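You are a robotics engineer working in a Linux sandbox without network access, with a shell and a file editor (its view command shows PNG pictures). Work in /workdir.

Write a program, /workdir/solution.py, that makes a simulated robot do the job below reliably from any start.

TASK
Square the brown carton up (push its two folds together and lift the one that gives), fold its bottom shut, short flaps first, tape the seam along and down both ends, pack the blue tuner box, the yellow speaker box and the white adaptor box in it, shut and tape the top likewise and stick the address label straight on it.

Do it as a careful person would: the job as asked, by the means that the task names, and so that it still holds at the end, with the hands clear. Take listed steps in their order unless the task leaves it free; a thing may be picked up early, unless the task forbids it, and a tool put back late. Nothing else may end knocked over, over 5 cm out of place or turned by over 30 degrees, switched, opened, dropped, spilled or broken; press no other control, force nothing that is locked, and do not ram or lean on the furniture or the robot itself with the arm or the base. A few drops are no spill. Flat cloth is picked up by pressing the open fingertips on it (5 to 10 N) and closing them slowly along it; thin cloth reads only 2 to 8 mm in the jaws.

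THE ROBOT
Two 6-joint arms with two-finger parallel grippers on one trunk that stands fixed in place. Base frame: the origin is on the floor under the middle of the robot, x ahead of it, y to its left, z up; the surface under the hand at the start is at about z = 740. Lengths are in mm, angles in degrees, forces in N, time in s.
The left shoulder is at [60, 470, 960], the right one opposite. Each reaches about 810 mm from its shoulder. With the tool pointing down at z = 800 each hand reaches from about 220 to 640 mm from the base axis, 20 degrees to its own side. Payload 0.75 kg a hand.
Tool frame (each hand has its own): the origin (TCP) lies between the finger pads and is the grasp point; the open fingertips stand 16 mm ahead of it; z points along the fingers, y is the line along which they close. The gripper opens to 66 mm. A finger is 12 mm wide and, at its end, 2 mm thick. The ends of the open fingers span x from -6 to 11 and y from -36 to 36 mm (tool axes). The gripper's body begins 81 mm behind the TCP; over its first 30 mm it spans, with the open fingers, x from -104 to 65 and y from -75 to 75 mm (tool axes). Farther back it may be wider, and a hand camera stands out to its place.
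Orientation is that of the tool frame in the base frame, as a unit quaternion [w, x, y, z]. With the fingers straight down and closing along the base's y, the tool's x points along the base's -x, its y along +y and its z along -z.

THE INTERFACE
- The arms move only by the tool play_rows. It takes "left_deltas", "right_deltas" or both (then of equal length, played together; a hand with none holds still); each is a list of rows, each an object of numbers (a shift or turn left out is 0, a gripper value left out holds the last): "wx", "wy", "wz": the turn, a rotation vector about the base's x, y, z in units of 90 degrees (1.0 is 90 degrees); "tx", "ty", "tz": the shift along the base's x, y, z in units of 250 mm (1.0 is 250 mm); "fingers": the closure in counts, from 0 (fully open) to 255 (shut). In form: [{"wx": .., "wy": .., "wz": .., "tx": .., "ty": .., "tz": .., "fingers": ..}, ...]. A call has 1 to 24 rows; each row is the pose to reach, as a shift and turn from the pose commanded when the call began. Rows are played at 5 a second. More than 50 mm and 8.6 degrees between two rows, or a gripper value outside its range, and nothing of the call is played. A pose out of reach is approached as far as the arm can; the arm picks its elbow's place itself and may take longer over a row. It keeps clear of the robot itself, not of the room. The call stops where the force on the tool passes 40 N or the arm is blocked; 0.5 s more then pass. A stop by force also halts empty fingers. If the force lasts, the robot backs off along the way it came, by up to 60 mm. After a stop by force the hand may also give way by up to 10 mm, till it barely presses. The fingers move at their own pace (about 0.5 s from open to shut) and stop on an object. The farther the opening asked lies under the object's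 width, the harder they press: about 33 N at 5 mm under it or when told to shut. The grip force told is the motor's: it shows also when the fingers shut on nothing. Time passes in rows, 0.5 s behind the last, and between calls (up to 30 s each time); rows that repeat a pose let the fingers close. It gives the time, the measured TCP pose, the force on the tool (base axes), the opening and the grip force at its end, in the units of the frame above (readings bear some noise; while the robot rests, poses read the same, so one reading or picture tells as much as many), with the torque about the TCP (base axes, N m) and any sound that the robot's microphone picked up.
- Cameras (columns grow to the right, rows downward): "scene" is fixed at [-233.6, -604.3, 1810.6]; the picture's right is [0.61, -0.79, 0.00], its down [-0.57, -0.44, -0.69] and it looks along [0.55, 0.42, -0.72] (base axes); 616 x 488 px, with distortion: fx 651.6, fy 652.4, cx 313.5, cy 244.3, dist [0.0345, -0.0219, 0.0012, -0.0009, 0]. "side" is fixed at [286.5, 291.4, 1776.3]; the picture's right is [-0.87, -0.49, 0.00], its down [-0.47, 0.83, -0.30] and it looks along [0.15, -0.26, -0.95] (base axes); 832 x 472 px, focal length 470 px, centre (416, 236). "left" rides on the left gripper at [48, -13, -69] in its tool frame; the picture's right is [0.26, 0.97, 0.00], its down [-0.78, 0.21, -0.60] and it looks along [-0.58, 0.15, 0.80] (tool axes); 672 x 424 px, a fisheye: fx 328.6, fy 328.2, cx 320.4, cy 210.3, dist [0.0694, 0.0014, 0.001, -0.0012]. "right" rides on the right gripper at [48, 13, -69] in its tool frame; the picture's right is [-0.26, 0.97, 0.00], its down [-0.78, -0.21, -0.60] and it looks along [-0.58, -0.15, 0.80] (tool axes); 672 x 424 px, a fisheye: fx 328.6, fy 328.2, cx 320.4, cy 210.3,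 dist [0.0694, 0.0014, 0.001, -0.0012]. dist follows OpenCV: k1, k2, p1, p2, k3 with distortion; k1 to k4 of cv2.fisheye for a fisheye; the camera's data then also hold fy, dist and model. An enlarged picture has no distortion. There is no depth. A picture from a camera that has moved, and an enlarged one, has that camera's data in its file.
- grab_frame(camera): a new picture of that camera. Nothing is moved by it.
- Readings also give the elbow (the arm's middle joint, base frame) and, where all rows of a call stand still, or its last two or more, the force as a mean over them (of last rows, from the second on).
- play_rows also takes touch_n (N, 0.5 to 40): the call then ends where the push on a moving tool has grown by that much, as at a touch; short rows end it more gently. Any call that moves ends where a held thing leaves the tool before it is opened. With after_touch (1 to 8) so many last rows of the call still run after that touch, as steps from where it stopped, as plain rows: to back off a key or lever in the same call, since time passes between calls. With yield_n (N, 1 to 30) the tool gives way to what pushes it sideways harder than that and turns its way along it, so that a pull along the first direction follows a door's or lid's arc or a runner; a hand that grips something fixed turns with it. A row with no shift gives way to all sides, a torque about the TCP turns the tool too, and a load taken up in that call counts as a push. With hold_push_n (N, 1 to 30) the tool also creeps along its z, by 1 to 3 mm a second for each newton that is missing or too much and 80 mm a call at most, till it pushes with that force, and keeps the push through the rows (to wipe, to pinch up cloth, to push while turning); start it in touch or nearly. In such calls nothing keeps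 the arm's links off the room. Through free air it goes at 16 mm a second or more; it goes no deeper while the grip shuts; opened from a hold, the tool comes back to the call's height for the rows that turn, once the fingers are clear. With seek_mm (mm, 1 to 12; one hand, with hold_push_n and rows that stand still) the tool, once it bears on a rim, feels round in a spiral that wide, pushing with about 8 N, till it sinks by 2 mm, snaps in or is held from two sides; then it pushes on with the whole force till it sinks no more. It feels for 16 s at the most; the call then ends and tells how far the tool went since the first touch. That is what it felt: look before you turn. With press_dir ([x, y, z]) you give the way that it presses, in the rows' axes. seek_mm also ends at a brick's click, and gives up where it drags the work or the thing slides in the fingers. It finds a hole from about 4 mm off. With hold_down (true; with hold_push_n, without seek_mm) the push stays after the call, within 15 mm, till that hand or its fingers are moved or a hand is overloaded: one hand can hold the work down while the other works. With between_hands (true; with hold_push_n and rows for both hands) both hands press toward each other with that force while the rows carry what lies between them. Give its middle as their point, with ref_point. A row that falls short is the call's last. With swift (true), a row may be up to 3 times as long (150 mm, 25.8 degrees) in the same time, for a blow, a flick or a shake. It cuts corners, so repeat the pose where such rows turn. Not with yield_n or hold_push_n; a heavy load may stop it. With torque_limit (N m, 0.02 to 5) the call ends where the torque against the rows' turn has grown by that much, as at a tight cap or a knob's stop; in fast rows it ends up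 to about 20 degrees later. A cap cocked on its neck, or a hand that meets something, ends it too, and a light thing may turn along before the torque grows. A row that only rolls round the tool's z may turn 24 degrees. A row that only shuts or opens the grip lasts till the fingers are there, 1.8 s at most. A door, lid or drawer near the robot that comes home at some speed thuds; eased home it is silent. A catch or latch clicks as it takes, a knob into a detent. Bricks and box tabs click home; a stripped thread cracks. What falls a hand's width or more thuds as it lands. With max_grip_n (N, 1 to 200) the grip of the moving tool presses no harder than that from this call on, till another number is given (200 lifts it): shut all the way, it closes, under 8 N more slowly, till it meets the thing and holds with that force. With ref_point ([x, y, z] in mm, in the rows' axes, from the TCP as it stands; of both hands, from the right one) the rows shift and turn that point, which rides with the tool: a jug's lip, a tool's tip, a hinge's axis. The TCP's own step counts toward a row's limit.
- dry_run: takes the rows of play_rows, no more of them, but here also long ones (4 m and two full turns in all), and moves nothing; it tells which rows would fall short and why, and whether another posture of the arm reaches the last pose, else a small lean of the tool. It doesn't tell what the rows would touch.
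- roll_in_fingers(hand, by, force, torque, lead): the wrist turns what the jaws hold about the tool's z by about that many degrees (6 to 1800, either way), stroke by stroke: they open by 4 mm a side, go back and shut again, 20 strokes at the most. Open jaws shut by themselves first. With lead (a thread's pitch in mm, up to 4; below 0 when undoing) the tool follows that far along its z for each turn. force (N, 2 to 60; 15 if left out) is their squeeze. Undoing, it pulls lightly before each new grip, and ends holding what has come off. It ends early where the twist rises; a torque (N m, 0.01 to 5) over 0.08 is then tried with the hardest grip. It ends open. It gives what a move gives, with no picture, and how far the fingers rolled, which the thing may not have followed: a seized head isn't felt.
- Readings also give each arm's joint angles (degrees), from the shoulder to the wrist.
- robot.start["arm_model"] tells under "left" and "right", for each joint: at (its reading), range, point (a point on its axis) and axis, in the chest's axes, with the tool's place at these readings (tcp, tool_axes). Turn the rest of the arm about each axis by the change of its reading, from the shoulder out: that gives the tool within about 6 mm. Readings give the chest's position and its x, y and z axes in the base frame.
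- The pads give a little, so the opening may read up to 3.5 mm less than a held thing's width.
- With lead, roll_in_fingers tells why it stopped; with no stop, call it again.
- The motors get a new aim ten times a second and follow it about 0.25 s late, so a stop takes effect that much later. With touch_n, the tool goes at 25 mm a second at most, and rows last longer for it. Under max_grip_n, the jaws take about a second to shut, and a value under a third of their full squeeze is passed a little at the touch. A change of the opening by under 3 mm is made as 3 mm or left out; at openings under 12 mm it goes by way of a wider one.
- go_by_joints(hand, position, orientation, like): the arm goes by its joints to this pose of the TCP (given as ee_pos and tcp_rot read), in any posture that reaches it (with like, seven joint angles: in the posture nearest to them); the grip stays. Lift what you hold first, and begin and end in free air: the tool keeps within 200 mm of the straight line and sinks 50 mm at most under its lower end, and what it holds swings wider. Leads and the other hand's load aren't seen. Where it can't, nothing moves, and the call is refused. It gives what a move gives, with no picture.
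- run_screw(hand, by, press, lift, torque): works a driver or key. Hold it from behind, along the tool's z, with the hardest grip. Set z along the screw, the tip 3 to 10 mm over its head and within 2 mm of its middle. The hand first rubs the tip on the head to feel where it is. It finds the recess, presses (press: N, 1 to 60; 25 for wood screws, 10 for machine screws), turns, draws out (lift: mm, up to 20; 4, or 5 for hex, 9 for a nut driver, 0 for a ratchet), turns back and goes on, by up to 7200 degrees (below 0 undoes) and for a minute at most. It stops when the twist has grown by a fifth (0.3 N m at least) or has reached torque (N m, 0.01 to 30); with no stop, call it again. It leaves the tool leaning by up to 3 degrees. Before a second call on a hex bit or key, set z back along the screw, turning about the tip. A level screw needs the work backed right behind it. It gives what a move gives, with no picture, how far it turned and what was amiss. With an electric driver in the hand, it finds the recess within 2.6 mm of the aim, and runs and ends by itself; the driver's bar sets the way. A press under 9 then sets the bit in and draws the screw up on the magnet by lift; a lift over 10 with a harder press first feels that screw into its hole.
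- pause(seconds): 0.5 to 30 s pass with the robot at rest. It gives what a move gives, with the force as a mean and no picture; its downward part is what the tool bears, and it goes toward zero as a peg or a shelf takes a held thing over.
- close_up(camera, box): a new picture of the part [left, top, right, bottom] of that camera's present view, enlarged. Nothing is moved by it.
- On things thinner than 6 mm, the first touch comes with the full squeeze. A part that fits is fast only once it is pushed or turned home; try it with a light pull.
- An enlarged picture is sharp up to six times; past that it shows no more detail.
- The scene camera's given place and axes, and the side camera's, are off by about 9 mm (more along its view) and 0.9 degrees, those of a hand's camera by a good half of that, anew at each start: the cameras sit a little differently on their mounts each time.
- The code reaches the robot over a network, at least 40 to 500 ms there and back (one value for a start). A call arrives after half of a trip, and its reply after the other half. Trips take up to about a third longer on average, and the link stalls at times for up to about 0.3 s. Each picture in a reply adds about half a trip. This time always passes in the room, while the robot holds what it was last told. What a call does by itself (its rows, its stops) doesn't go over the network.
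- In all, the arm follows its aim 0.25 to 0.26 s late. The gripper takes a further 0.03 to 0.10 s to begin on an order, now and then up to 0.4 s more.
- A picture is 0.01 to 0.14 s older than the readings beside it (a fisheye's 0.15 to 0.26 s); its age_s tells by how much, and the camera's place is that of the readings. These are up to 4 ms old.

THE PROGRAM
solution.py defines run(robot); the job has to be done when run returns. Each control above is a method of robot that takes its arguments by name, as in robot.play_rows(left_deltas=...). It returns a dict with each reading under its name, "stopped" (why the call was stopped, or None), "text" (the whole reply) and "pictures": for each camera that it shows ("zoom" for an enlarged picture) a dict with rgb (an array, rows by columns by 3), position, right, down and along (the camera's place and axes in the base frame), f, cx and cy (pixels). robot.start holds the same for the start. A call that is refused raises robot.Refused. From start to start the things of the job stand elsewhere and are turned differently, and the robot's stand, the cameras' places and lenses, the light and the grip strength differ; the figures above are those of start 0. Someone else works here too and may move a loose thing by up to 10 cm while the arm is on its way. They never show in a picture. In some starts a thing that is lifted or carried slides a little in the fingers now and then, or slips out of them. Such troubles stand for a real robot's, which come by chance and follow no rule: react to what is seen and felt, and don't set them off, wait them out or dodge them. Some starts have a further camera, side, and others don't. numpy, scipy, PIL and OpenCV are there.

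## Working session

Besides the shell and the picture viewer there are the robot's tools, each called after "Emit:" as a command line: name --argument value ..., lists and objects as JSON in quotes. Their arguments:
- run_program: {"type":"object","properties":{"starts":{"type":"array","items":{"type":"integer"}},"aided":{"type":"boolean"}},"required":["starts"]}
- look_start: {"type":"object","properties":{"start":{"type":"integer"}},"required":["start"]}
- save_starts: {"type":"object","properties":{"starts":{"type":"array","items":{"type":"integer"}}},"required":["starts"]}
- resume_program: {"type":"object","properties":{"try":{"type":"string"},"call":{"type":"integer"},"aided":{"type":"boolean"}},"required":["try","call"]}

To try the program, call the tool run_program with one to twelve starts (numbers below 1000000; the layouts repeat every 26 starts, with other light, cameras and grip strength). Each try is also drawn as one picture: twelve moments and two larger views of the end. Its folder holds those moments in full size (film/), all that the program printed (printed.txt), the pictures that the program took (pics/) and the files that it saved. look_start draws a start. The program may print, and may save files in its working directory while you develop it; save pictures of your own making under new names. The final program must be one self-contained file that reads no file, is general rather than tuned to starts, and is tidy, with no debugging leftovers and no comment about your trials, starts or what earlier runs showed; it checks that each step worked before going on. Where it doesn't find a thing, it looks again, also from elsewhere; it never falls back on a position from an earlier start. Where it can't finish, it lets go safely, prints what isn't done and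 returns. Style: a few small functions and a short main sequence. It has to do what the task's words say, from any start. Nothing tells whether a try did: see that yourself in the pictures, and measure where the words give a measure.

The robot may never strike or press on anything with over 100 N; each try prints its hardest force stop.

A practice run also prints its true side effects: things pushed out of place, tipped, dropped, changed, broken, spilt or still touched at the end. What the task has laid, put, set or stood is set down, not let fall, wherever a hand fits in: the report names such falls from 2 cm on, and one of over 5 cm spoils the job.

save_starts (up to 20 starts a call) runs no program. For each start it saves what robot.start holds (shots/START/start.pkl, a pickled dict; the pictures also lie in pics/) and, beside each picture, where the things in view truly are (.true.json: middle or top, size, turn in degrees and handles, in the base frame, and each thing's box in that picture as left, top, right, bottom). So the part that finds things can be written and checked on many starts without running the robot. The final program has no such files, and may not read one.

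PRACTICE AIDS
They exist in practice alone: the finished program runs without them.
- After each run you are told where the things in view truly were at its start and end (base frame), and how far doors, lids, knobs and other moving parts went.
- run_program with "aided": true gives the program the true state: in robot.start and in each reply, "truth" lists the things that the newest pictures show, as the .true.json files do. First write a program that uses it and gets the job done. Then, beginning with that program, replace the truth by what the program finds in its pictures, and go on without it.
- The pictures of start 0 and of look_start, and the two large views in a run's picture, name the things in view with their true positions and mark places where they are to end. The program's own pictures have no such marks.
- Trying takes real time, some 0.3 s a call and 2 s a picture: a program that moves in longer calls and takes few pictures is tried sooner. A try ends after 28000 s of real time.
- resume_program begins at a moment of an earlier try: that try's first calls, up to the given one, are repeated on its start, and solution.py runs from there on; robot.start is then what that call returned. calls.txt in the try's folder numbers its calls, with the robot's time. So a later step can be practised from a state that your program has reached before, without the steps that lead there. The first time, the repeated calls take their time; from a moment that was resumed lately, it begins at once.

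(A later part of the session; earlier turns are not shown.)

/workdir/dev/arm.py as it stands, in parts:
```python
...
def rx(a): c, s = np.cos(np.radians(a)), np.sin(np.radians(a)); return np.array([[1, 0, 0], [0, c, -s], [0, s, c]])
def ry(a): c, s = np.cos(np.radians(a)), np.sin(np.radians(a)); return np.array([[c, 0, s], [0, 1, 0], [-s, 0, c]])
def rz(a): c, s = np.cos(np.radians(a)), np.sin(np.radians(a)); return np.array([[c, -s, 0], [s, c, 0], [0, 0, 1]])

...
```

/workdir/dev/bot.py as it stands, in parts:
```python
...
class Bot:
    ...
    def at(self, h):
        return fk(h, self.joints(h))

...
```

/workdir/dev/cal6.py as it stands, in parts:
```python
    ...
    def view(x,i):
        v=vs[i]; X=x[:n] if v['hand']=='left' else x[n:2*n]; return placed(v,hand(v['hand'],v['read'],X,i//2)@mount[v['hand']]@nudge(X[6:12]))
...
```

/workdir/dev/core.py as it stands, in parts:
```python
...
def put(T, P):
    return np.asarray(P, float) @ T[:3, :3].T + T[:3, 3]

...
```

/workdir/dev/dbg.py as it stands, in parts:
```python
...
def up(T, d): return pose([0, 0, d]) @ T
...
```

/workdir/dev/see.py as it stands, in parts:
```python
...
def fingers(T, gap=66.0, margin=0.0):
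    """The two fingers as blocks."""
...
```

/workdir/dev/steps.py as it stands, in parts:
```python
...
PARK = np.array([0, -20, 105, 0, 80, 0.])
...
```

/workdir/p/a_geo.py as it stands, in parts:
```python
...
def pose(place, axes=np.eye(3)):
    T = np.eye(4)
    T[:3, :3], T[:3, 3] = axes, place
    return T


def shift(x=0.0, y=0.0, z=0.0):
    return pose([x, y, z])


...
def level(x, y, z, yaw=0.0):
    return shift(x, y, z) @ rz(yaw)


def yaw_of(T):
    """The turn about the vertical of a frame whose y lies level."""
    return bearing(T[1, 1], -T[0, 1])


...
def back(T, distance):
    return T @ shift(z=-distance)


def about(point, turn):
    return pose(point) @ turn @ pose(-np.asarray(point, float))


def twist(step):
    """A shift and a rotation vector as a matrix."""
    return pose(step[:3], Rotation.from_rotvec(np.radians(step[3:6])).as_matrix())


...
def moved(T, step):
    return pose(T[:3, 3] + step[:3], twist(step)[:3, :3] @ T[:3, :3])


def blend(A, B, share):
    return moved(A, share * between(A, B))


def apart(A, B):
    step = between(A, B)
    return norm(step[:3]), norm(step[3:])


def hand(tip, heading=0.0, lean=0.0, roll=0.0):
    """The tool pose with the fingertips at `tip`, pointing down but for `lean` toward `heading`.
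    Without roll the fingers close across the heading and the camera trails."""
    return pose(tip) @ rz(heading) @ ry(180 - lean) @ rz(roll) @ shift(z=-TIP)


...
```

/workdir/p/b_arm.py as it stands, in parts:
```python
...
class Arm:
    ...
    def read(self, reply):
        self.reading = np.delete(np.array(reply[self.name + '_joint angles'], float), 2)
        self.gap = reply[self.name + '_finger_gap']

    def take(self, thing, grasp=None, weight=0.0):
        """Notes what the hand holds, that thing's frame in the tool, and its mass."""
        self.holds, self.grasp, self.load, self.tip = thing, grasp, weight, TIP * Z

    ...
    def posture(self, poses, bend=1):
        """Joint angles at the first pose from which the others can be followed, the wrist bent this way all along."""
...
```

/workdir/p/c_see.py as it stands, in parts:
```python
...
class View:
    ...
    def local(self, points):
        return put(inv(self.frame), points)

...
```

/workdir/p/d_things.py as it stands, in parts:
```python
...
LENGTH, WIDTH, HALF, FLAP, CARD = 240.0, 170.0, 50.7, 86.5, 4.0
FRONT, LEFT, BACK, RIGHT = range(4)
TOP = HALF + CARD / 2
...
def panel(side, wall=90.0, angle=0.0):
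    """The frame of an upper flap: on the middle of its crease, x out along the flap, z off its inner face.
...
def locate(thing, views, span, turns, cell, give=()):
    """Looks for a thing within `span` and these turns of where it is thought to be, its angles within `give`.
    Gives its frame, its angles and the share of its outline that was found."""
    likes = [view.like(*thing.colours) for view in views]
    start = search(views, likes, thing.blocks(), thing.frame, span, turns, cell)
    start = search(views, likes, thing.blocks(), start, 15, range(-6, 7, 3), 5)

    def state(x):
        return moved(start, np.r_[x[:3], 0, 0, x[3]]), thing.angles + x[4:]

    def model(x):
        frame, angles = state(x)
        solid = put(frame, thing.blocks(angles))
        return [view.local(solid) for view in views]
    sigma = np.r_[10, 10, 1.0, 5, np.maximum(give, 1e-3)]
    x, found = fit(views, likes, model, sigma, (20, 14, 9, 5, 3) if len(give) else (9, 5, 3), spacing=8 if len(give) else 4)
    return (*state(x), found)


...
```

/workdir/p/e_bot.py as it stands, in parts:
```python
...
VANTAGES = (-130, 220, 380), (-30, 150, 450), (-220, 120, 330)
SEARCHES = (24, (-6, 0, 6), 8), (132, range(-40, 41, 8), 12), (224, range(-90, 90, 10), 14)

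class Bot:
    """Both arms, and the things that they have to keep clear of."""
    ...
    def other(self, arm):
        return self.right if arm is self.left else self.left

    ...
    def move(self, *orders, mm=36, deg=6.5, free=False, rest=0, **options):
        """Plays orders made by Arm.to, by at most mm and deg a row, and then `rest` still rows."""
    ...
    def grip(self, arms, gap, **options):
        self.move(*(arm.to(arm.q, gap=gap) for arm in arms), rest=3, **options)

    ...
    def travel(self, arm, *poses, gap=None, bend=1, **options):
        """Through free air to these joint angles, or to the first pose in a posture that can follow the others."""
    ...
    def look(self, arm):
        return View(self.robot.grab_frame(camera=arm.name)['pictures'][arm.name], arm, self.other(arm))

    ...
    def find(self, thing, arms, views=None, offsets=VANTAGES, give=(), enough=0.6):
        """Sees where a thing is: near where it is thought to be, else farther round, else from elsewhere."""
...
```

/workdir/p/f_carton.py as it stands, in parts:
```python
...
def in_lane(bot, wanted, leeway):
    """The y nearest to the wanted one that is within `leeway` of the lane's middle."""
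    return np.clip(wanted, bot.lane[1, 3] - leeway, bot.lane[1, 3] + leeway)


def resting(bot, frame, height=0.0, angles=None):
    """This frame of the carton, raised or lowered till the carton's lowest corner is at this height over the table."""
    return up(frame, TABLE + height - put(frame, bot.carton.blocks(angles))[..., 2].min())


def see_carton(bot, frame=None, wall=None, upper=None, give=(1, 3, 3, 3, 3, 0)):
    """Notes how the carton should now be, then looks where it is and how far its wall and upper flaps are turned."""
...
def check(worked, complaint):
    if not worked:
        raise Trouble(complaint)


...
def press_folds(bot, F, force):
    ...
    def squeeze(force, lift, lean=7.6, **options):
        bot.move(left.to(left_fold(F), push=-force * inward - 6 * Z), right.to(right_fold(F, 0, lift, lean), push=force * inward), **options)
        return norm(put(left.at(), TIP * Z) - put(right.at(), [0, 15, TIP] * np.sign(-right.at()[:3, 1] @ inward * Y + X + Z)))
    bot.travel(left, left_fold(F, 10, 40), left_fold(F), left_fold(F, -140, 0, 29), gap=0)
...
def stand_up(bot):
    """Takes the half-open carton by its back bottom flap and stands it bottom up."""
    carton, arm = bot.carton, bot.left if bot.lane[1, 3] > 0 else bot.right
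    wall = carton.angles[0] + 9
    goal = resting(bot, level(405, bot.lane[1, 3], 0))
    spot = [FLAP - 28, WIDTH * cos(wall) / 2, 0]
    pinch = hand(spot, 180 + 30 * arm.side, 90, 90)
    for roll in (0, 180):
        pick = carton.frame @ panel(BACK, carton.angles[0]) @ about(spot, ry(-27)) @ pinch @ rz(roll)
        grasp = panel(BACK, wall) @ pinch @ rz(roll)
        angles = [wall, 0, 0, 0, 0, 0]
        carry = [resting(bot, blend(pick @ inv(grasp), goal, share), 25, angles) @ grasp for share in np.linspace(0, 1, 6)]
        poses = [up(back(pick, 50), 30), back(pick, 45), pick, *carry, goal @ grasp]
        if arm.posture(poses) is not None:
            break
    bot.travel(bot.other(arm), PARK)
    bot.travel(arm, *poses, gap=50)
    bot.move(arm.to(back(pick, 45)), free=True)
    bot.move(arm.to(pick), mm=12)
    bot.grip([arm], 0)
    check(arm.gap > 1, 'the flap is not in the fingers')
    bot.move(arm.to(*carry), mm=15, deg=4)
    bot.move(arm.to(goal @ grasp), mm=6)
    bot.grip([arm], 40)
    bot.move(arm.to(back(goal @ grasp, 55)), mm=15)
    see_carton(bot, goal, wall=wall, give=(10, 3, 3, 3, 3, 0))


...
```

```bash
cd /workdir/p && python3 - <<'E'
s=open('d_things.py').read()
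s=s.replace('''    def state(x):
        return moved(start, np.r_[x[:3], 0, 0, x[3]]), thing.angles + x[4:]

    def model(x):
        frame, angles = state(x)
        solid = put(frame, thing.blocks(angles))
        return [view.local(solid) for view in views]
''','''    foot = thing.solid()[..., 2].min()

    def state(x):
        frame, blocks = moved(start, np.r_[x[:2], 0, 0, 0, x[3]]), thing.blocks(thing.angles + x[4:])
        return up(frame, foot + x[2] - put(frame, blocks)[..., 2].min()), blocks

    def model(x):
        solid = put(*state(x))
        return [view.local(solid) for view in views]
''').replace("return (*state(x), found)","return state(x)[0], thing.angles + x[4:], found").replace("5)\n\n    foot","5)\n    foot")
open('d_things.py','w').write(s)
s=open('f_carton.py').read()
s=s.replace("put(right.at(), [0, 15, TIP] * np.sign(-right.at()[:3, 1] @ inward * Y + X + Z)))","put(right.at(), [0, -15, TIP]))")
i,j=s.index("    pinch = hand(spot"),s.index("    bot.travel(bot.other(arm), PARK)")
s=s[:i]+'''    pinch = hand(spot, 180 + 30 * arm.side, 90, -90 * arm.side)
    pick, grasp = carton.frame @ panel(BACK, carton.angles[0]) @ about(spot, ry(27)) @ pinch, panel(BACK, wall) @ pinch
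    carry = [resting(bot, blend(pick @ inv(grasp), goal, share), 25, [wall, 0, 0, 0, 0, 0]) @ grasp for share in np.linspace(0, 1, 6)]
'''+s[j:]
s=s.replace("bot.travel(arm, *poses, gap=50)","bot.travel(arm, up(back(pick, 50), 30), back(pick, 45), pick, *carry, goal @ grasp, gap=50)")
s=s.replace("    goal = resting(bot, level(405, bot.lane[1, 3], 0))","    goal = resting(bot, level(405, bot.lane[1, 3], 0))")
open('f_carton.py','w').write(s)
E
cat > g_flaps.py <<'E'
from f_carton import *


# ---------------------------------------------------------------- moving the square carton

def carry(bot, goal, lift):
    """Takes the carton by its upright front flap and sets it down at the goal."""
    start, right = bot.carton.frame, bot.right
    grasp = hand(put(panel(FRONT), [FLAP - 27, 0, 0]), 90, 25, 180)
    way = [up(blend(start, goal, share), lift) @ grasp for share in np.linspace(0, 1, 4)]
    bot.travel(right, up(start @ grasp, 55), start @ grasp, *way, gap=46)
    bot.move(right.to(start @ grasp), mm=12)
    bot.grip([right], 0)
    held = right.gap > 1
    if held:
        bot.move(right.to(*way), mm=12, deg=4)
        bot.move(right.to(goal @ grasp), mm=4, rest=1)
    bot.grip([right], 46)
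    bot.move(right.to(up(right.goal(), 60)), mm=15)
    see_carton(bot, goal if held else start)


def bring(bot, x, y, yaw, lift):
    goal = resting(bot, level(x, y, 0, yaw))
    for _ in range(3):
        far, angle = apart(bot.carton.frame, goal)
        if far < 18 and angle < 6:
            return
        carry(bot, goal, lift)
    check(apart(bot.carton.frame, goal)[0] < 30, 'the carton does not come along')


def bring_to_tape(bot, lift):
    bring(bot, 412, in_lane(bot, -30, 75), 57, lift)


def turn_back(bot):
    """Slides the taped carton, between both hands, till its seam runs across the table again."""
    start, goal = bot.carton.frame, resting(bot, level(410, in_lane(bot, -10, 35), 0))
    left, right = bot.arms

    def ends(frame, off=0.0):
        turned = np.clip(sin(yaw_of(frame)) / 0.73, 0, 1)
        return frame @ hand([0, 129 + off, 0], -90, 28), frame @ hand([0, -128 - off, 0], 90 - 25 * turned, 54 - 9 * turned, 15 * turned)
    way = [ends(blend(start, goal, share)) for share in (0.25, 0.5, 0.75, 1)]
    for arm, gap, *poses in zip(bot.arms, (OPEN, 0), ends(start, 30), *way):
        bot.travel(arm, up(poses[0], 80), *poses, gap=gap)
    bot.move(*(arm.to(T) for arm, T in zip(bot.arms, ends(start, 20))), mm=20, free=True)
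    bot.move(*(arm.to(T, push=-6 * arm.side * start[:3, 1]) for arm, T in zip(bot.arms, ends(start))), mm=6)
    bot.move(*(arm.to(*poses, push=-6 * arm.side * Y) for arm, *poses in zip(bot.arms, *way)), mm=12, deg=4, rest=1)
    bot.move(*(arm.to(T, up(T, 90), push=NONE) for arm, T in zip(bot.arms, ends(goal, 22))), mm=12)
    see_carton(bot, goal)
    check(abs(yaw_of(bot.carton.frame)) < 20, 'the carton is not turned back')


def quarter_turn(bot, spot, lean, roll, x):
    """Pinches the carton's ends at `spot` and rolls it a quarter turn toward the robot: the left hand turns it, the right is its pivot."""
    start, (left, right) = bot.carton.frame, bot.arms
    seam, pivot = start[:3, 1], put(start, [spot[0], 0, spot[1]])

    def rolled(angle, height, there=1):
        turn = about(pivot, twist(np.r_[NONE, -angle * seam]))
        return resting(bot, shift(*there * ([x, in_lane(bot, -10, 35)] - pivot[:2])) @ turn @ start, height)

    def ends(frame, off=0.0):
        return (frame @ hand([spot[0], 124 + off + 6 * abs(sin(lean)), spot[1]], -90, 90 + lean, roll),
                hand(put(frame, [spot[0], -125 - off, spot[1]]), yaw_of(start) + 90, 78))
    goal = rolled(90, 0)
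    way = [ends(frame) for frame in [rolled(0, 14, 0)] + [rolled(angle, 14) for angle in (0, 22, 45, 60, 75, 90)]]
    for arm, gap, *poses in zip(bot.arms, (OPEN, 0), ends(start, 18), *way):
        bot.travel(arm, up(poses[0], 70), *poses, gap=gap)
    bot.move(*(arm.to(T) for arm, T in zip(bot.arms, ends(start, 16))), mm=15, free=True)
    bot.move(*(arm.to(T, push=-14 * arm.side * seam) for arm, T in zip(bot.arms, ends(start))), mm=3, rest=1)
    bot.move(*(arm.to(*poses) for arm, *poses in zip(bot.arms, *way)), mm=6, deg=4)
    bot.move(*(arm.to(T) for arm, T in zip(bot.arms, ends(goal))), mm=4, rest=1)
    bot.move(*(arm.to(T, push=NONE) for arm, T in zip(bot.arms, ends(goal, 15))), mm=5)
    bot.move(*(arm.to(up(T, 70)) for arm, T in zip(bot.arms, ends(goal, 18))), mm=20)
    see_carton(bot, goal, give=(1, 1, 1, 1, 1, 3))


def lay_down(bot):
    quarter_turn(bot, (35, -5), 0, 0, 410)


def set_upright(bot):
    quarter_turn(bot, (30, -26), 12, 180, 375)
    carton = bot.carton
    carton.frame, carton.angles = carton.frame @ ry(180), np.array([90, 0, 0, 0, 0, 90.0])


# ---------------------------------------------------------------- folding the flaps

def poke(frame, side, angle, radius=65, off=2.0, along=0.0):
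    """The shut fingers on the outside of an upper flap that stands at this angle."""
    heading = (40, -90, 230, 90)[side]
    lean = np.interp(angle, (45, 100, 145), (35, 25, 10)) if side % 2 else 40
    return frame @ hand(put(panel(side, 90, angle), [radius, 0, -off]) + along * Y, heading, lean, 180)


def pokes(frame, side, angles, along=0.0):
    return [poke(frame, side, angle, np.interp(angle, (45, 90), (66, 60)), along=along) for angle in angles]


def reach_flap(bot, arm, side, along=0.0):
    frame = bot.carton.frame
    bot.travel(arm, poke(frame, side, 0, 125, 28, along), *pokes(frame, side, (0, 45, 100), along), gap=0)
    bot.move(arm.to(poke(frame, side, 0, 66, 22, along)), free=True)


def fold_pair(bot, sides, furthest):
    """Folds two facing flaps in at once, so that the pushes cancel, and lets them spring back."""
    frame = bot.carton.frame
    for arm, side in zip(bot.arms, sides):
        reach_flap(bot, arm, side)
    bot.move(*(arm.to(*pokes(frame, side, np.minimum((0, 20, 45, 70, 100, 125), most))) for arm, side, most in zip(bot.arms, sides, furthest)), mm=9)
    bot.move(*(arm.to(*pokes(frame, side, np.minimum((100, 70, 45), most)), poke(frame, side, 25, 120))
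               for arm, side, most in zip(bot.arms, sides, furthest)), mm=14)


def crease(bot, arms):
    """Pinches each arm's short flap flat against its wall; after that it stays down by itself."""
    def astride(arm, depth):
        return bot.carton.frame @ hand(put(panel(2 - arm.side), [-depth, 0, 0]) + 6 * X, 0, 12)
    for arm in arms:
        bot.travel(arm, astride(arm, -105), astride(arm, 30), gap=OPEN)
    bot.move(*(arm.to(astride(arm, -45)) for arm in arms), free=True)
    bot.move(*(arm.to(astride(arm, 30)) for arm in arms), mm=10)
    for gap in (27, 10, OPEN):
        bot.grip(arms, gap)
    bot.move(*(arm.to(astride(arm, -105)) for arm in arms), mm=15)


def fold_bottom_short_flaps(bot):
    fold_pair(bot, (LEFT, RIGHT), (125, 125))
    see_carton(bot, upper=(0, 66, 0, 66), give=(1, 3, 8, 3, 8, 0))
    crease(bot, bot.arms)
    see_carton(bot, upper=(0, 100, 0, 100), give=(1, 3, 8, 3, 8, 0))


def fold_top_short_flaps(bot):
    """The boxes lie under the left flap, so only the right one can be pinched."""
    fold_pair(bot, (LEFT, RIGHT), (98, 125))
    see_carton(bot, upper=(0, 50, 0, 66), give=(1, 3, 8, 3, 8, 0))
    crease(bot, [bot.right])
    see_carton(bot, upper=(0, 50, 0, 95), give=(1, 3, 8, 3, 8, 0))


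def holding(frame, height, along=72):
    """The open left fingers, one on each long flap."""
    return frame @ hand([0, along, TOP + height], -90, 43)


def hold_shut(bot):
    frame, left = bot.carton.frame, bot.left
    bot.travel(left, holding(frame, 100), holding(frame, 0), gap=OPEN)
    bot.move(left.to(holding(frame, 0)), mm=8)
    bot.move(left.to(left.q, push=-12 * Z), rest=2)
    check(left.at()[2, 3] - left.goal()[2, 3] < 18, 'the long flaps do not go down')
    bot.carton.angles[1:5] = 88


def fold_bottom_long_flaps(bot):
    bring_to_tape(bot, 12)
    fold_pair(bot, (BACK, FRONT), (100, 100))
    see_carton(bot, upper=(48, 95, 48, 95), give=(1, 10, 1, 10, 1, 0))
    check(bot.carton.angles[[1, 3]].min() > 30, 'the long flaps are not folded')


def fold_top_long_flaps(bot):
    """The left hand keeps its short flap down till the right one has folded the front flap over it."""
    bring_to_tape(bot, 4)
    frame, (left, right) = bot.carton.frame, bot.arms

    def press(angle, radius):
        return frame @ hand(put(panel(LEFT, 90, angle), [radius, 0, -2]) + 30 * X, 180, 10, 180)
    bot.travel(left, up(press(30, 65), 70), press(30, 65), press(99, 58), gap=0)
    reach_flap(bot, right, FRONT, -40)
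    bot.move(left.to(press(30, 65)), mm=20, free=True)
    bot.move(left.to(press(55, 62), press(80, 60), press(99, 58)), mm=8)
    bot.move(left.to(left.q, push=-10 * Z), rest=2)
    bot.move(right.to(*pokes(frame, FRONT, (0, 20, 45, 70, 90), -40)), mm=8)
    bot.move(right.to(right.q, push=-10 * Z), rest=2)
    bot.move(left.to(press(88, 58), up(press(88, 58), 90), push=NONE), mm=15)
    bot.carton.angles[1:5] = 88, 90, 0, 90
    reach_flap(bot, left, BACK, 30)
    bot.move(left.to(*pokes(frame, BACK, (0, 20, 45, 70, 100), 30)), mm=8)
    bot.move(left.to(*pokes(frame, BACK, (70, 45), 30), poke(frame, BACK, 25, 120, along=30)), mm=12)
    bot.carton.angles[1 + BACK] = 48
    hold_shut(bot)
    bot.move(right.to(poke(frame, FRONT, 70, along=-40), poke(frame, FRONT, 45, 110, along=-40), push=NONE), mm=12)
E
cat > h_tape.py <<'E'
from g_flaps import *


# ---------------------------------------------------------------- taping

ROLLER = shift(139, -52, 0)
HEAD_DOWN = pose(NONE, np.column_stack([-Z, -Y, -X]))
GUN_MASS = 0.37


def poised(bend):
    """The right arm clear of the table, its wrist bent by this much."""
    return np.array([10, -30, 120, 0, bend, 0.0])


def through_straight_wrist(bot, bend):
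    """Takes the poised wrist to the other side of straight, with no row ending near that singular posture."""
    right, way = bot.right, np.sign(bend)
    near = [poised(right.offset[4] + way * angle) for angle in (-2.1, 6.1)]
    bot.move(right.to(near[0]), deg=4)
    bot.move(right.to(near[1]), mm=48, deg=8.4)
    bot.move(right.to(poised(bend)), deg=4, free=True)


def take_gun(bot):
    """Takes the gun from above by its handle, near the roll. It then hangs head down, and tipping the hand back levels it in the fingers."""
    right, gun = bot.right, bot.gun
    bot.find(gun, [right], offsets=CLOSE, enough=0.35)
    for skew in (0, -5, 5, -9, 9):
        grasp = hand([-50, -17, -21], skew, 0, 180)
        if right.posture([up(gun.frame @ grasp, height) for height in (300, 0)]) is not None:
            break
    pick = gun.frame @ grasp
    bot.travel(right, up(pick, 90), pick, gap=52)
    bot.move(right.to(up(pick, 45)), mm=20, free=True)
    bot.move(right.to(pick), mm=10, rest=1)
    bot.grip([right], 0, max_grip_n=200)
    check(20 < right.gap < 36, 'the gun is not in the fingers')
    right.take(gun, inv(hand([-50, -17, -21], 0, 0, 180)), GUN_MASS)
    bot.move(right.to(up(pick, 30)), mm=8)
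    bot.move(right.to(up(pick, 300)), mm=14)
    bot.move(right.to(poised(75)), deg=5, free=True)
    through_straight_wrist(bot, -55)
    bot.move(right.to(poised(-20)), deg=4, free=True)
    see_gun_in_hand(bot)


def see_gun_in_hand(bot):
    bot.look(bot.right)


def rolling(bot, along, height, slope, wrung=0.0):
    """The hand's pose that puts the roller here over the seam, the handle at this slope, and wrings it against the grip."""
    frame = bot.carton.frame
    T = frame @ shift(0, along, TOP + height) @ rx(slope - 90) @ HEAD_DOWN @ inv(bot.right.grasp @ ROLLER)
    return moved(T, np.r_[NONE, wrung * frame[:3, 0]])


def roll(bot, *stations, push=None, **options):
    force = None if push is None else push[0] * bot.carton.frame[:3, 1] + push[1] * Z
    bot.move(bot.right.to(*(rolling(bot, *station) for station in stations), push=force), **options)


def tape_first_end(bot):
    """Up the end wall and over its edge."""
    bot.travel(bot.right, *(rolling(bot, *s) for s in ((-175, 80, 90), (-155, -40, 94), (0, 16, 90), (137, 4, 40), (135, -44, 40, -14))), bend=-1, deg=4)
    see_gun_in_hand(bot)
    bot.right.tip = (bot.right.grasp @ ROLLER)[:3, 3]
    roll(bot, (-165, -26, 94), (-150, -38, 94), mm=10, deg=4, free=True)
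    roll(bot, (-138, -38, 94, 3), push=(4, 0), mm=6)
    roll(bot, (-138, -38, 94, 15), push=(5.5, 0), deg=3, rest=1)
    roll(bot, (-138, 2, 94, 20), push=(6, 2), mm=6)
    roll(bot, (-138, 2, 92, 2), push=(1.5, 2), deg=4)
    roll(bot, (-135, 15, 90), (-126, 25, 90), push=(2, 2), mm=4)
    roll(bot, (-119, 21, 90), (-114, 16, 90), push=(2, -3), mm=4)
    roll(bot, (-95, 16, 90), push=(2, -9), mm=5)


def pinning(frame, height):
    """The shut left fingers on the back flap, out of the gun's way."""
    return frame @ hand([64, 20, TOP + height], 204, 55)


def tape_top(bot):
    """Along the seam; halfway the tape holds the flaps, and the left hand moves aside to hold the carton."""
    frame, left = bot.carton.frame, bot.left
    roll(bot, (-10, 16, 90), mm=10)
    bot.move(left.to(holding(frame, 15), holding(frame, 45, 110), push=NONE), mm=12)
    bot.travel(left, pinning(frame, 40), pinning(frame, 0), gap=0)
    bot.move(left.to(pinning(frame, 0), push=-14 * Z), mm=8)
    roll(bot, (90, 16, 90), (115, 16, 86), mm=8)


def tape_last_end(bot):
    """Over the edge, down the end wall, and the blade tipped into the tape."""
    roll(bot, (126, 17, 82), (139, 13, 76), push=(2, 0), mm=4)
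    roll(bot, (140, 9, 55), (137, 4, 40), push=(0, 0), mm=6, deg=4)
    roll(bot, (135, 6, 38, -11), push=(-5.5, 0), deg=2)
    roll(bot, (135, -24, 38, -17), push=(-6, 0), mm=6)
    roll(bot, (134, -26, 48, -14), (136, -28, 58, -12), mm=6, deg=2)
    roll(bot, (140, -30, 52), push=(0, 0), deg=3)
    roll(bot, (162, -30, 50), mm=8)


def lay_gun(bot):
    """Back on its place: head first, and then the handle down in an arc about the head."""
    right, gun = bot.right, bot.gun
    right.tip = TIP * Z
    bot.move(right.to(up(right.goal(), 85)), mm=12)
    bot.move(right.to(moved(right.goal(), np.r_[0, 0, 100, -30 * bot.carton.frame[:3, 1]])), mm=20, deg=4)
    bot.move(right.to(poised(-20)), mm=25, free=True)
    through_straight_wrist(bot, 75)
    see_gun_in_hand(bot)
    for skew in (0, -5, 5, -9, 9):
        arc = [gun.frame @ about([153, -17, -29], rz(skew) @ ry(angle)) @ hand([-50, -17, -21], 0, 0, 180) for angle in (48, 40, 30, 20, 10, 0)]
        if right.posture([up(arc[0], 120), *arc]) is not None:
            break
    bot.travel(right, up(arc[0], 120), *arc, mm=25)
    bot.move(right.to(up(arc[0], 30)), mm=15, free=True)
    bot.move(right.to(*arc), mm=8)
    bot.grip([right], 52)
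    right.take(None)
    bot.move(right.to(up(arc[-1], 100)), mm=20)


def tape(bot):
    if not bot.left.push.any():
        hold_shut(bot)
    take_gun(bot)
    bot.heard = []
    tape_first_end(bot)
    tape_top(bot)
    tape_last_end(bot)
    bot.move(bot.left.to(pinning(bot.carton.frame, 40), push=NONE), mm=10)
    bot.travel(bot.left, PARK, gap=OPEN)
    lay_gun(bot)
    see_carton(bot, upper=88)
E
cat > i_pack.py <<'E'
from h_tape import *


# ---------------------------------------------------------------- packing

FLOOR = -HALF + 1.5 * CARD
BERTHS = (55, 3, 12), (61, 43, 13), (-8, -2, 0)


def pack_box(bot, box, berth):
    """Lays a box crosswise in the carton. A berth is its place along the seam, its height over the floor and its tilt."""
    left, frame, (along, height, tilt) = bot.left, bot.carton.frame, berth
    bot.find(box, [left], offsets=CLOSE, enough=0.45)
    length, width, thickness = np.ptp(box.blocks()[0], axis=0)
    grasp = hand([28, 0, thickness / 2 - 18], 0, 25)
    over = frame @ shift(0, 25, FLOOR + 195) @ grasp
    mouth = frame @ shift(0, along - tilt / 2, FLOOR + 125) @ rx(tilt) @ grasp
    rest = frame @ shift(0, along, FLOOR + height + (thickness + width * sin(tilt)) / 2) @ rx(tilt) @ grasp
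    picks = sorted((box.frame @ rz(turn) @ grasp for turn in (0, 180)), key=lambda T: apart(T, over)[1])
    pick = next((T for T in picks if left.posture([up(T, 60), T, up(T, 190), over, mouth, rest]) is not None), None)
    check(pick is not None, 'the %s is out of reach' % box.name)
    bot.travel(left, up(pick, 60), pick, gap=OPEN)
    bot.move(left.to(up(pick, 35)), free=True)
    bot.move(left.to(pick), mm=8)
    bot.grip([left], 0, max_grip_n=15)
    bot.grip([left], 0)
    check(abs(left.gap - width) < 6, 'the %s is not in the fingers' % box.name)
    left.take(box, inv(grasp), 0.15)
    bot.move(left.to(up(pick, 30)), mm=10)
    bot.move(left.to(up(pick, 190), over), mm=25, free=True)
    bot.move(left.to(mouth), mm=12, free=True)
    bot.move(left.to(rest), mm=8)
    bot.grip([left], width + 8)
    left.take(None)
    del bot.things[box.name]
    bot.move(left.to(mouth, over), mm=14)


def pack(bot):
    see_carton(bot)
    bring(bot, 400, max(-35, in_lane(bot, -10, 35)), 0, 8)
    for box, berth in zip(bot.boxes, BERTHS):
        pack_box(bot, box, berth)
    see_carton(bot)


# ---------------------------------------------------------------- labelling

def by_edge(frame, x, z, pitch):
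    """The right fingers, one above the other, at the label's near end."""
    return frame @ shift(x, 0, z) @ ry(pitch) @ hand(NONE, -30, 90, 90)


def stick_label(bot):
    left, right, label = bot.left, bot.right, bot.label
    spot = bot.carton.frame @ level(-45, 0, TOP, 90)

    def dab(x, z):
        return spot @ hand([x, 0, z], 180, 43)
    bot.find(label, [right], offsets=CLOSE)
    bot.travel(right, by_edge(label.frame, -90, 40, 38), by_edge(label.frame, -80, 0, 38), by_edge(label.frame, -41, 0, 38), gap=27)
    bot.move(right.to(by_edge(label.frame, -70, 0, 38)), mm=12, free=True)
    bot.move(right.to(by_edge(label.frame, -41, 0, 38)), mm=6)
    bot.grip([right], 0)
    bot.move(right.to(by_edge(label.frame, -46, 20, 38), by_edge(label.frame, -51, 55, 38), by_edge(label.frame, -51, 130, 30)), mm=8)
    bot.travel(left, dab(110, 110), dab(40, 0), dab(-40, 0), gap=40)
    bot.travel(right, by_edge(spot, -15, 130, 25), by_edge(spot, -33, 10, 40))
    bot.move(right.to(by_edge(spot, -15, 70, 25)), mm=15, free=True)
    bot.move(right.to(by_edge(spot, -23, 45, 27), by_edge(spot, -30, 25, 32), by_edge(spot, -33, 10, 40)), mm=5)
    bot.move(left.to(dab(35, 25)), free=True)
    bot.move(left.to(dab(35, 0), push=-8 * Z), mm=5, rest=1)
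    bot.grip([right], 12)
    bot.move(right.to(by_edge(spot, -62, 12, 40), by_edge(spot, -90, 25, 40)), mm=5)
    bot.move(right.to(by_edge(spot, -130, 110, 40)), free=True)
    for last, x in ((35, 0), (0, -38)):
        bot.move(left.to(dab(last, 14), dab(x, 14), push=NONE), mm=10)
        bot.move(left.to(dab(x, 0), push=-8 * Z), mm=5, rest=1)
    bot.move(left.to(dab(-38, 30), dab(20, 100), push=NONE), mm=12)
    see_carton(bot)


# ---------------------------------------------------------------- the job

STEPS = (survey, pop, stand_up, shear, fold_bottom_short_flaps, fold_bottom_long_flaps, tape, turn_back, lay_down, set_upright,
         pack, fold_top_short_flaps, fold_top_long_flaps, tape, stick_label)


def run(robot):
    bot = Bot(robot)
    for step in STEPS:
        step(bot)
E
sed -i 's/^SEARCHES = /CLOSE = (-110, 0, 290), (-140, 90, 380), (-40, -60, 420)\nSEARCHES = /' e_bot.py
cat ../runs/051_start7/printed.txt | tail -5; ls ../runs/051_start7
```

```text
calls.txt
done.pkl
film
film.png
log.txt
over.pkl
pics
printed.txt
rec.pkl
solution.py
```

```bash
cd /workdir; ls; ls p t dev; wc -l p/*.py; cat p/a_geo.py p/b_arm.py
```

```text
dev
p
pics
runs
shots
solution.py
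start0
t
dev:
arm.py
bot.py
cal1.py
cal2.py
cal3.py
cal4.py
cal5.py
cal6.py
col1.py
core.py
dbg.py
design.py
e1.py
e10.py
e11.py
e12.py
e13.py
e14.py
e15.py
e16.py
e17.py
e18.py
e19.py
e2.py
e20.py
e21.py
e22.py
e23.py
e24.py
e25.py
e26.py
e27.py
e28.py
e29.py
e3.py
e30.py
e31.py
e32.py
e33.py
e34.py
e35.py
e4.py
e5.py
e6.py
e7.py
e8.py
e9.py
f1.py
f2.py
fake.py
fing1.py
fing2.py
fit1.py
fit2.py
fit3.py
fit4.py
fit5.py
fit6.py
fit7.py
fit8.py
kin.py
lay1.py
layouts.pkl
mk.sh
mont.py
n1.py
plot.py
pnp.py
pnp0.pkl
pnp1.pkl
pnp7.pkl
rec.py
see.py
sh.sh
show.sh
steps.py
t1.py
v1.py

p:
a_geo.py
b_arm.py
c_see.py
d_things.py
e_bot.py
f_carton.py
g_flaps.py
h_tape.py
i_pack.py

t:
col.py
h54.py
th.py
  153 p/a_geo.py
  163 p/b_arm.py
  158 p/c_see.py
  143 p/d_things.py
  148 p/e_bot.py
  220 p/f_carton.py
  190 p/g_flaps.py
  137 p/h_tape.py
   91 p/i_pack.py
 1403 total
"""Squares up a flat carton, shuts and tapes its bottom, packs three boxes, shuts and tapes its top and labels it.

Lengths are in mm, angles in degrees, forces in N. Poses and frames are 4 x 4 matrices in the base frame.
A solid is an array of blocks, a block is its eight corners.
"""
import copy
import itertools
import re

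import cv2
import numpy as np
from scipy.optimize import least_squares
from scipy.spatial.transform import Rotation


class Trouble(Exception):
    """A step did not go as it should."""


# ---------------------------------------------------------------- geometry

X, Y, Z = np.eye(3)
NONE = np.zeros(3)
TIP = 17.0
CUBE = np.array(list(itertools.product((-0.5, 0.5), repeat=3)))
inv = np.linalg.inv
norm = np.linalg.norm


def cos(angle):
    return np.cos(np.radians(angle))


def sin(angle):
    return np.sin(np.radians(angle))


def bearing(x, y):
    return np.degrees(np.arctan2(y, x))


def wrap(angle, period=360):
    return (angle + period / 2) % period - period / 2


def unit(v):
    return np.asarray(v, float) / norm(v)


def pose(place, axes=np.eye(3)):
    T = np.eye(4)
    T[:3, :3], T[:3, 3] = axes, place
    return T


def shift(x=0.0, y=0.0, z=0.0):
    return pose([x, y, z])


def rx(angle):
    c, s = cos(angle), sin(angle)
    return np.array([[1, 0, 0, 0], [0, c, -s, 0], [0, s, c, 0], [0, 0, 0, 1]])


def ry(angle):
    c, s = cos(angle), sin(angle)
    return np.array([[c, 0, s, 0], [0, 1, 0, 0], [-s, 0, c, 0], [0, 0, 0, 1]])


def rz(angle):
    c, s = cos(angle), sin(angle)
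    return np.array([[c, -s, 0, 0], [s, c, 0, 0], [0, 0, 1, 0], [0, 0, 0, 1]])


def level(x, y, z, yaw=0.0):
    return shift(x, y, z) @ rz(yaw)


def yaw_of(T):
    """The turn about the vertical of a frame whose y lies level."""
    return bearing(T[1, 1], -T[0, 1])


def put(T, points):
    return np.asarray(points, float) @ T[:3, :3].T + T[:3, 3]


def up(T, height):
    return shift(z=height) @ T


def back(T, distance):
    return T @ shift(z=-distance)


def about(point, turn):
    return pose(point) @ turn @ pose(-np.asarray(point, float))


def twist(step):
    """A shift and a rotation vector as a matrix."""
    return pose(step[:3], Rotation.from_rotvec(np.radians(step[3:6])).as_matrix())


def between(A, B):
    """The shift and the rotation vector, in base axes, that lead from one pose to another."""
    return np.r_[B[:3, 3] - A[:3, 3], np.degrees(Rotation.from_matrix(B[:3, :3] @ A[:3, :3].T).as_rotvec())]


def moved(T, step):
    return pose(T[:3, 3] + step[:3], twist(step)[:3, :3] @ T[:3, :3])


def blend(A, B, share):
    return moved(A, share * between(A, B))


def apart(A, B):
    step = between(A, B)
    return norm(step[:3]), norm(step[3:])


def hand(tip, heading=0.0, lean=0.0, roll=0.0):
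    """The tool pose with the fingertips at `tip`, pointing down but for `lean` toward `heading`.
    Without roll the fingers close across the heading and the camera trails."""
    return pose(tip) @ rz(heading) @ ry(180 - lean) @ rz(roll) @ shift(z=-TIP)


def block(centre, size):
    return CUBE * size + centre


def planes(solid):
    """Outward normals and offsets of the blocks' faces."""
    a, b, c = (solid[:, corners] for corners in ([0, 4, 0, 2, 0, 1], [1, 5, 1, 3, 2, 3], [2, 6, 4, 6, 4, 5]))
    normals = np.cross(b - a, c - a)
    normals *= np.sign((normals * (a - solid.mean(1, keepdims=True))).sum(2, keepdims=True)) / norm(normals, axis=2, keepdims=True)
    return normals, (normals * a).sum(2, keepdims=True)


def distance(points, solid):
    """How far at least each point is from the nearest block."""
    normals, offsets = planes(solid)
    return (normals @ points.T - offsets).max(1).min(0)


def first_hit(rays, solid):
    """How far, in its own length, each ray from the origin gets before it meets a block."""
    normals, offsets = planes(solid)
    rate = normals @ rays.T + 1e-12
    reach = offsets / rate
    enter, leave = np.where(rate < 0, reach, 0).max(1), np.where(rate > 0, reach, np.inf).min(1)
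    return np.where(enter < leave, enter, np.inf).min(0)
from a_geo import *


# ---------------------------------------------------------------- one arm

LIMITS = np.array([[-174, -103, 3, -174, -104, -174], [174, 69, 177, 174, 125, 174]], float)
UPPER_ARM, FOREARM, HAND = np.array([59.6, 0, 300]), 300.0, 199.8
PARK = np.array([0, -20, 105, 0, 80, 0.0])
OPEN = 66.0
SAG = np.array([0, 0.173, 0.09, 0.40, 0.186, 0])
STICTION = np.array([0.153, 0.443, 0.45, 0.12, 0.21, 0.146])
STIFFNESS = np.array([135, 320, 330, 140, 300, 20])
HAND_BALLS = np.array([[0, 52, -85, 28], [0, -52, -85, 28], [0, 0, -85, 28], [0, 0, -120, 32], [-82, 0, -118, 40],
                       [50, 0, -76, 24], [0, 0, -165, 42], [0, 0, -205, 45]], float)


class Arm:
    """Kinematics of one arm, and the command that takes its soft joints where they are wanted.
    Joint angles are the true ones: the readings plus the offsets that the survey finds."""

    def __init__(self, name, start):
        self.name, self.side = name, 1 if name == 'left' else -1
        self.shoulder = np.array([60, 470 * self.side, 960.0])
        self.offset = np.zeros(6)
        self.take(None)
        self.read(start)
        self.give_in()
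        self.command = self.aim(self.q)
        self.mount = self.given_mount = inv(self.fk(self.q)) @ camera_pose(start['pictures'][name])
        self.cast, self.past_fingers = NONE, np.float32(1)

    def read(self, reply):
        self.reading = np.delete(np.array(reply[self.name + '_joint angles'], float), 2)
        self.gap = reply[self.name + '_finger_gap']

    def take(self, thing, grasp=None, weight=0.0):
        """Notes what the hand holds, that thing's frame in the tool, and its mass."""
        self.holds, self.grasp, self.load, self.tip = thing, grasp, weight, TIP * Z

    def give_in(self):
        """After a stop the robot holds the arm where it has got to."""
        self.q = self.reading + self.offset
        self.command = self.fk(self.reading)
        self.drag, self.push, self.checks = np.zeros(6), NONE, 0

    def chain(self, q):
        """A point on each joint's axis, the axes and the tool pose."""
        m = -self.side
        waist = pose(self.shoulder) @ rz(m * q[0])
        elbow = waist @ ry(q[1]) @ pose(UPPER_ARM) @ ry(q[2] - 90)
        wrist = elbow @ shift(FOREARM) @ rx(m * q[3])
        flange = wrist @ ry(q[4])
        frames = np.array([waist, waist, elbow, wrist, wrist, flange])
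        axes = frames[range(6), :3, [2, 1, 1, 0, 1, 0]] * np.array([[m], [1], [1], [m], [1], [m]])
        return frames[:, :3, 3], axes, flange @ rx(m * q[5]) @ shift(HAND) @ ry(90)

    def fk(self, q):
        return self.chain(q)[2]

    def ik(self, T, near):
        """The joint angles for a tool pose that lie nearest to `near`; None if it is out of reach."""
        m, upper, bend = -self.side, norm(UPPER_ARM), bearing(UPPER_ARM[2], UPPER_ARM[0])
        w = T[:3, 3] - HAND * T[:3, 2] - self.shoulder
        d = norm(w)
        if not 60 < d < upper + FOREARM - 0.5:
            return None
        waist = bearing(w[0], w[1])
        lift = bearing(w[2], norm(w[:2])) - np.degrees(np.arccos((upper ** 2 + d * d - FOREARM ** 2) / (2 * upper * d))) - bend
        elbow = np.degrees(np.arccos((d * d - upper ** 2 - FOREARM ** 2) / (2 * upper * FOREARM))) + bend
        W = (rz(waist) @ ry(lift + elbow - 90)).T[:3, :3] @ (T @ ry(-90))[:3, :3]
        options = np.array([[m * waist, lift, elbow, m * bearing(-s * W[2, 0], s * W[1, 0]),
                             s * bearing(W[0, 0], norm(W[0, 1:])), m * bearing(s * W[0, 2], s * W[0, 1])] for s in (1, -1)])
        options = near + wrap(options - near)
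        return options[np.abs(options - near).sum(1).argmin()]

    def line(self, q, goal, rows):
        """Joint angles along a straight line to a pose, or along a line in joint space; None if a limit is met."""
        if goal.ndim == 1:
            return list(np.linspace(q, goal, rows + 1)[1:])
        start, path = self.fk(q), []
        for i in range(rows):
            q = self.ik(blend(start, goal, (i + 1) / rows), q)
            if q is None or (q < LIMITS[0]).any() or (q > LIMITS[1]).any():
                return None
            path.append(q)
        return path

    def posture(self, poses, bend=1):
        """Joint angles at the first pose from which the others can be followed, the wrist bent this way all along."""
        start = self.ik(poses[0], np.array([0, 0, 90, 0, 90, 0.0]))
        if start is None:
            return None
        if start[4] * bend < 0:
            start = start * [1, 1, 1, 1, -1, 1] + [0, 0, 0, 180, 0, 180]
        q = start = wrap(start)
        for T in poses:
            far, angle = apart(self.fk(q), T)
            path = self.line(q, T, int(max(far / 40, angle / 10)) + 1)
            if path is None or min(p[4] * bend for p in path) < 6:
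                return None
            q = path[-1]
        return start

    def torques(self, q):
        """What the arm's weight, its load and the wanted push put on each joint, in N m."""
        points, axes, tool = self.chain(q)

        def of(place, force):
            return (axes * np.cross(place - points, force)).sum(1) / 1000
        down = -9.81 * Z
        weight = (of(0.25 * points[1] + 0.75 * points[2], 0.79 * down) * [1, 1, 0, 0, 0, 0]
                  + of(0.38 * points[2] + 0.62 * points[3], 0.73 * down) * [1, 1, 1, 0, 0, 0] + of(put(tool, -75 * Z), 0.955 * down))
        return weight, of(tool[:3, 3], self.load * down), of(put(tool, self.tip), self.push)

    def aim(self, q):
        """The pose to command so that the joints come to rest at q."""
        weight, load, push = self.torques(q)
        friction = (STICTION + [0, 0.087 * abs(weight[1] + load[1]), 0, 0, 0, 0]) * self.drag
        return self.fk(q - self.offset - SAG * weight + friction + np.degrees((push - load) / STIFFNESS))

    def rows(self, path, pushes, gap):
        """The rows for one call along these joint angles."""
        origin, rows = self.command, []
        for q, self.push in zip(path, pushes):
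            self.drag, self.q = np.clip(self.drag + (q - self.q) / 0.15, -1, 1), q
            goal = self.aim(q)
            far, angle = apart(self.command, goal)
            self.command = blend(self.command, goal, 1 / max(1, far / 49.5, angle / 8.5))
            step = between(origin, self.command) / [250, 250, 250, 90, 90, 90]
            rows.append(dict(zip(('tx', 'ty', 'tz', 'wx', 'wy', 'wz'), step.tolist())))
            if gap is not None:
                rows[-1]['fingers'] = round(255 * (1 - gap / OPEN))
        return rows

    def check_command(self):
        """In free air, what the arm misses its goal by is mostly an error in the command that it is thought to hold."""
        self.checks += 1
        self.command = moved(self.command, between(self.fk(self.q - self.offset), self.fk(self.reading)) * max(1 / self.checks, 0.25))

    def at(self):
        return self.fk(self.reading + self.offset)

    def goal(self):
        return self.fk(self.q)

    def balls(self, q):
        """Spheres (x, y, z, radius) that cover the forearm, the hand and what it holds."""
        points, _, tool = self.chain(q)
        fingers = [[0, s * (self.gap / 2 + y), z, r] for s in (1, -1) for y, z, r in ((1, 11, 7), (7, -12, 15), (13, -45, 27))]
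        local = np.vstack([fingers, HAND_BALLS])
        if self.holds:
            local = np.vstack([local, np.c_[put(self.grasp, self.holds.balls[:, :3]), self.holds.balls[:, 3]]])
        forearm = np.linspace(points[2], points[3], 6)[:-1]
        return np.vstack([np.c_[put(tool, local[:, :3]), local[:, 3]], np.c_[forearm, [45] * 5]])

    def to(self, *goals, gap=None, push=None):
        """An order for Bot.move: poses or joint angles to pass, the fingers' gap, and the force to end with."""
        return self, goals, gap, push


def camera_pose(picture):
    u, _, v = np.linalg.svd(np.column_stack([picture['right'], picture['down'], picture['along']]))
    return pose(picture['position'], u @ v)
```

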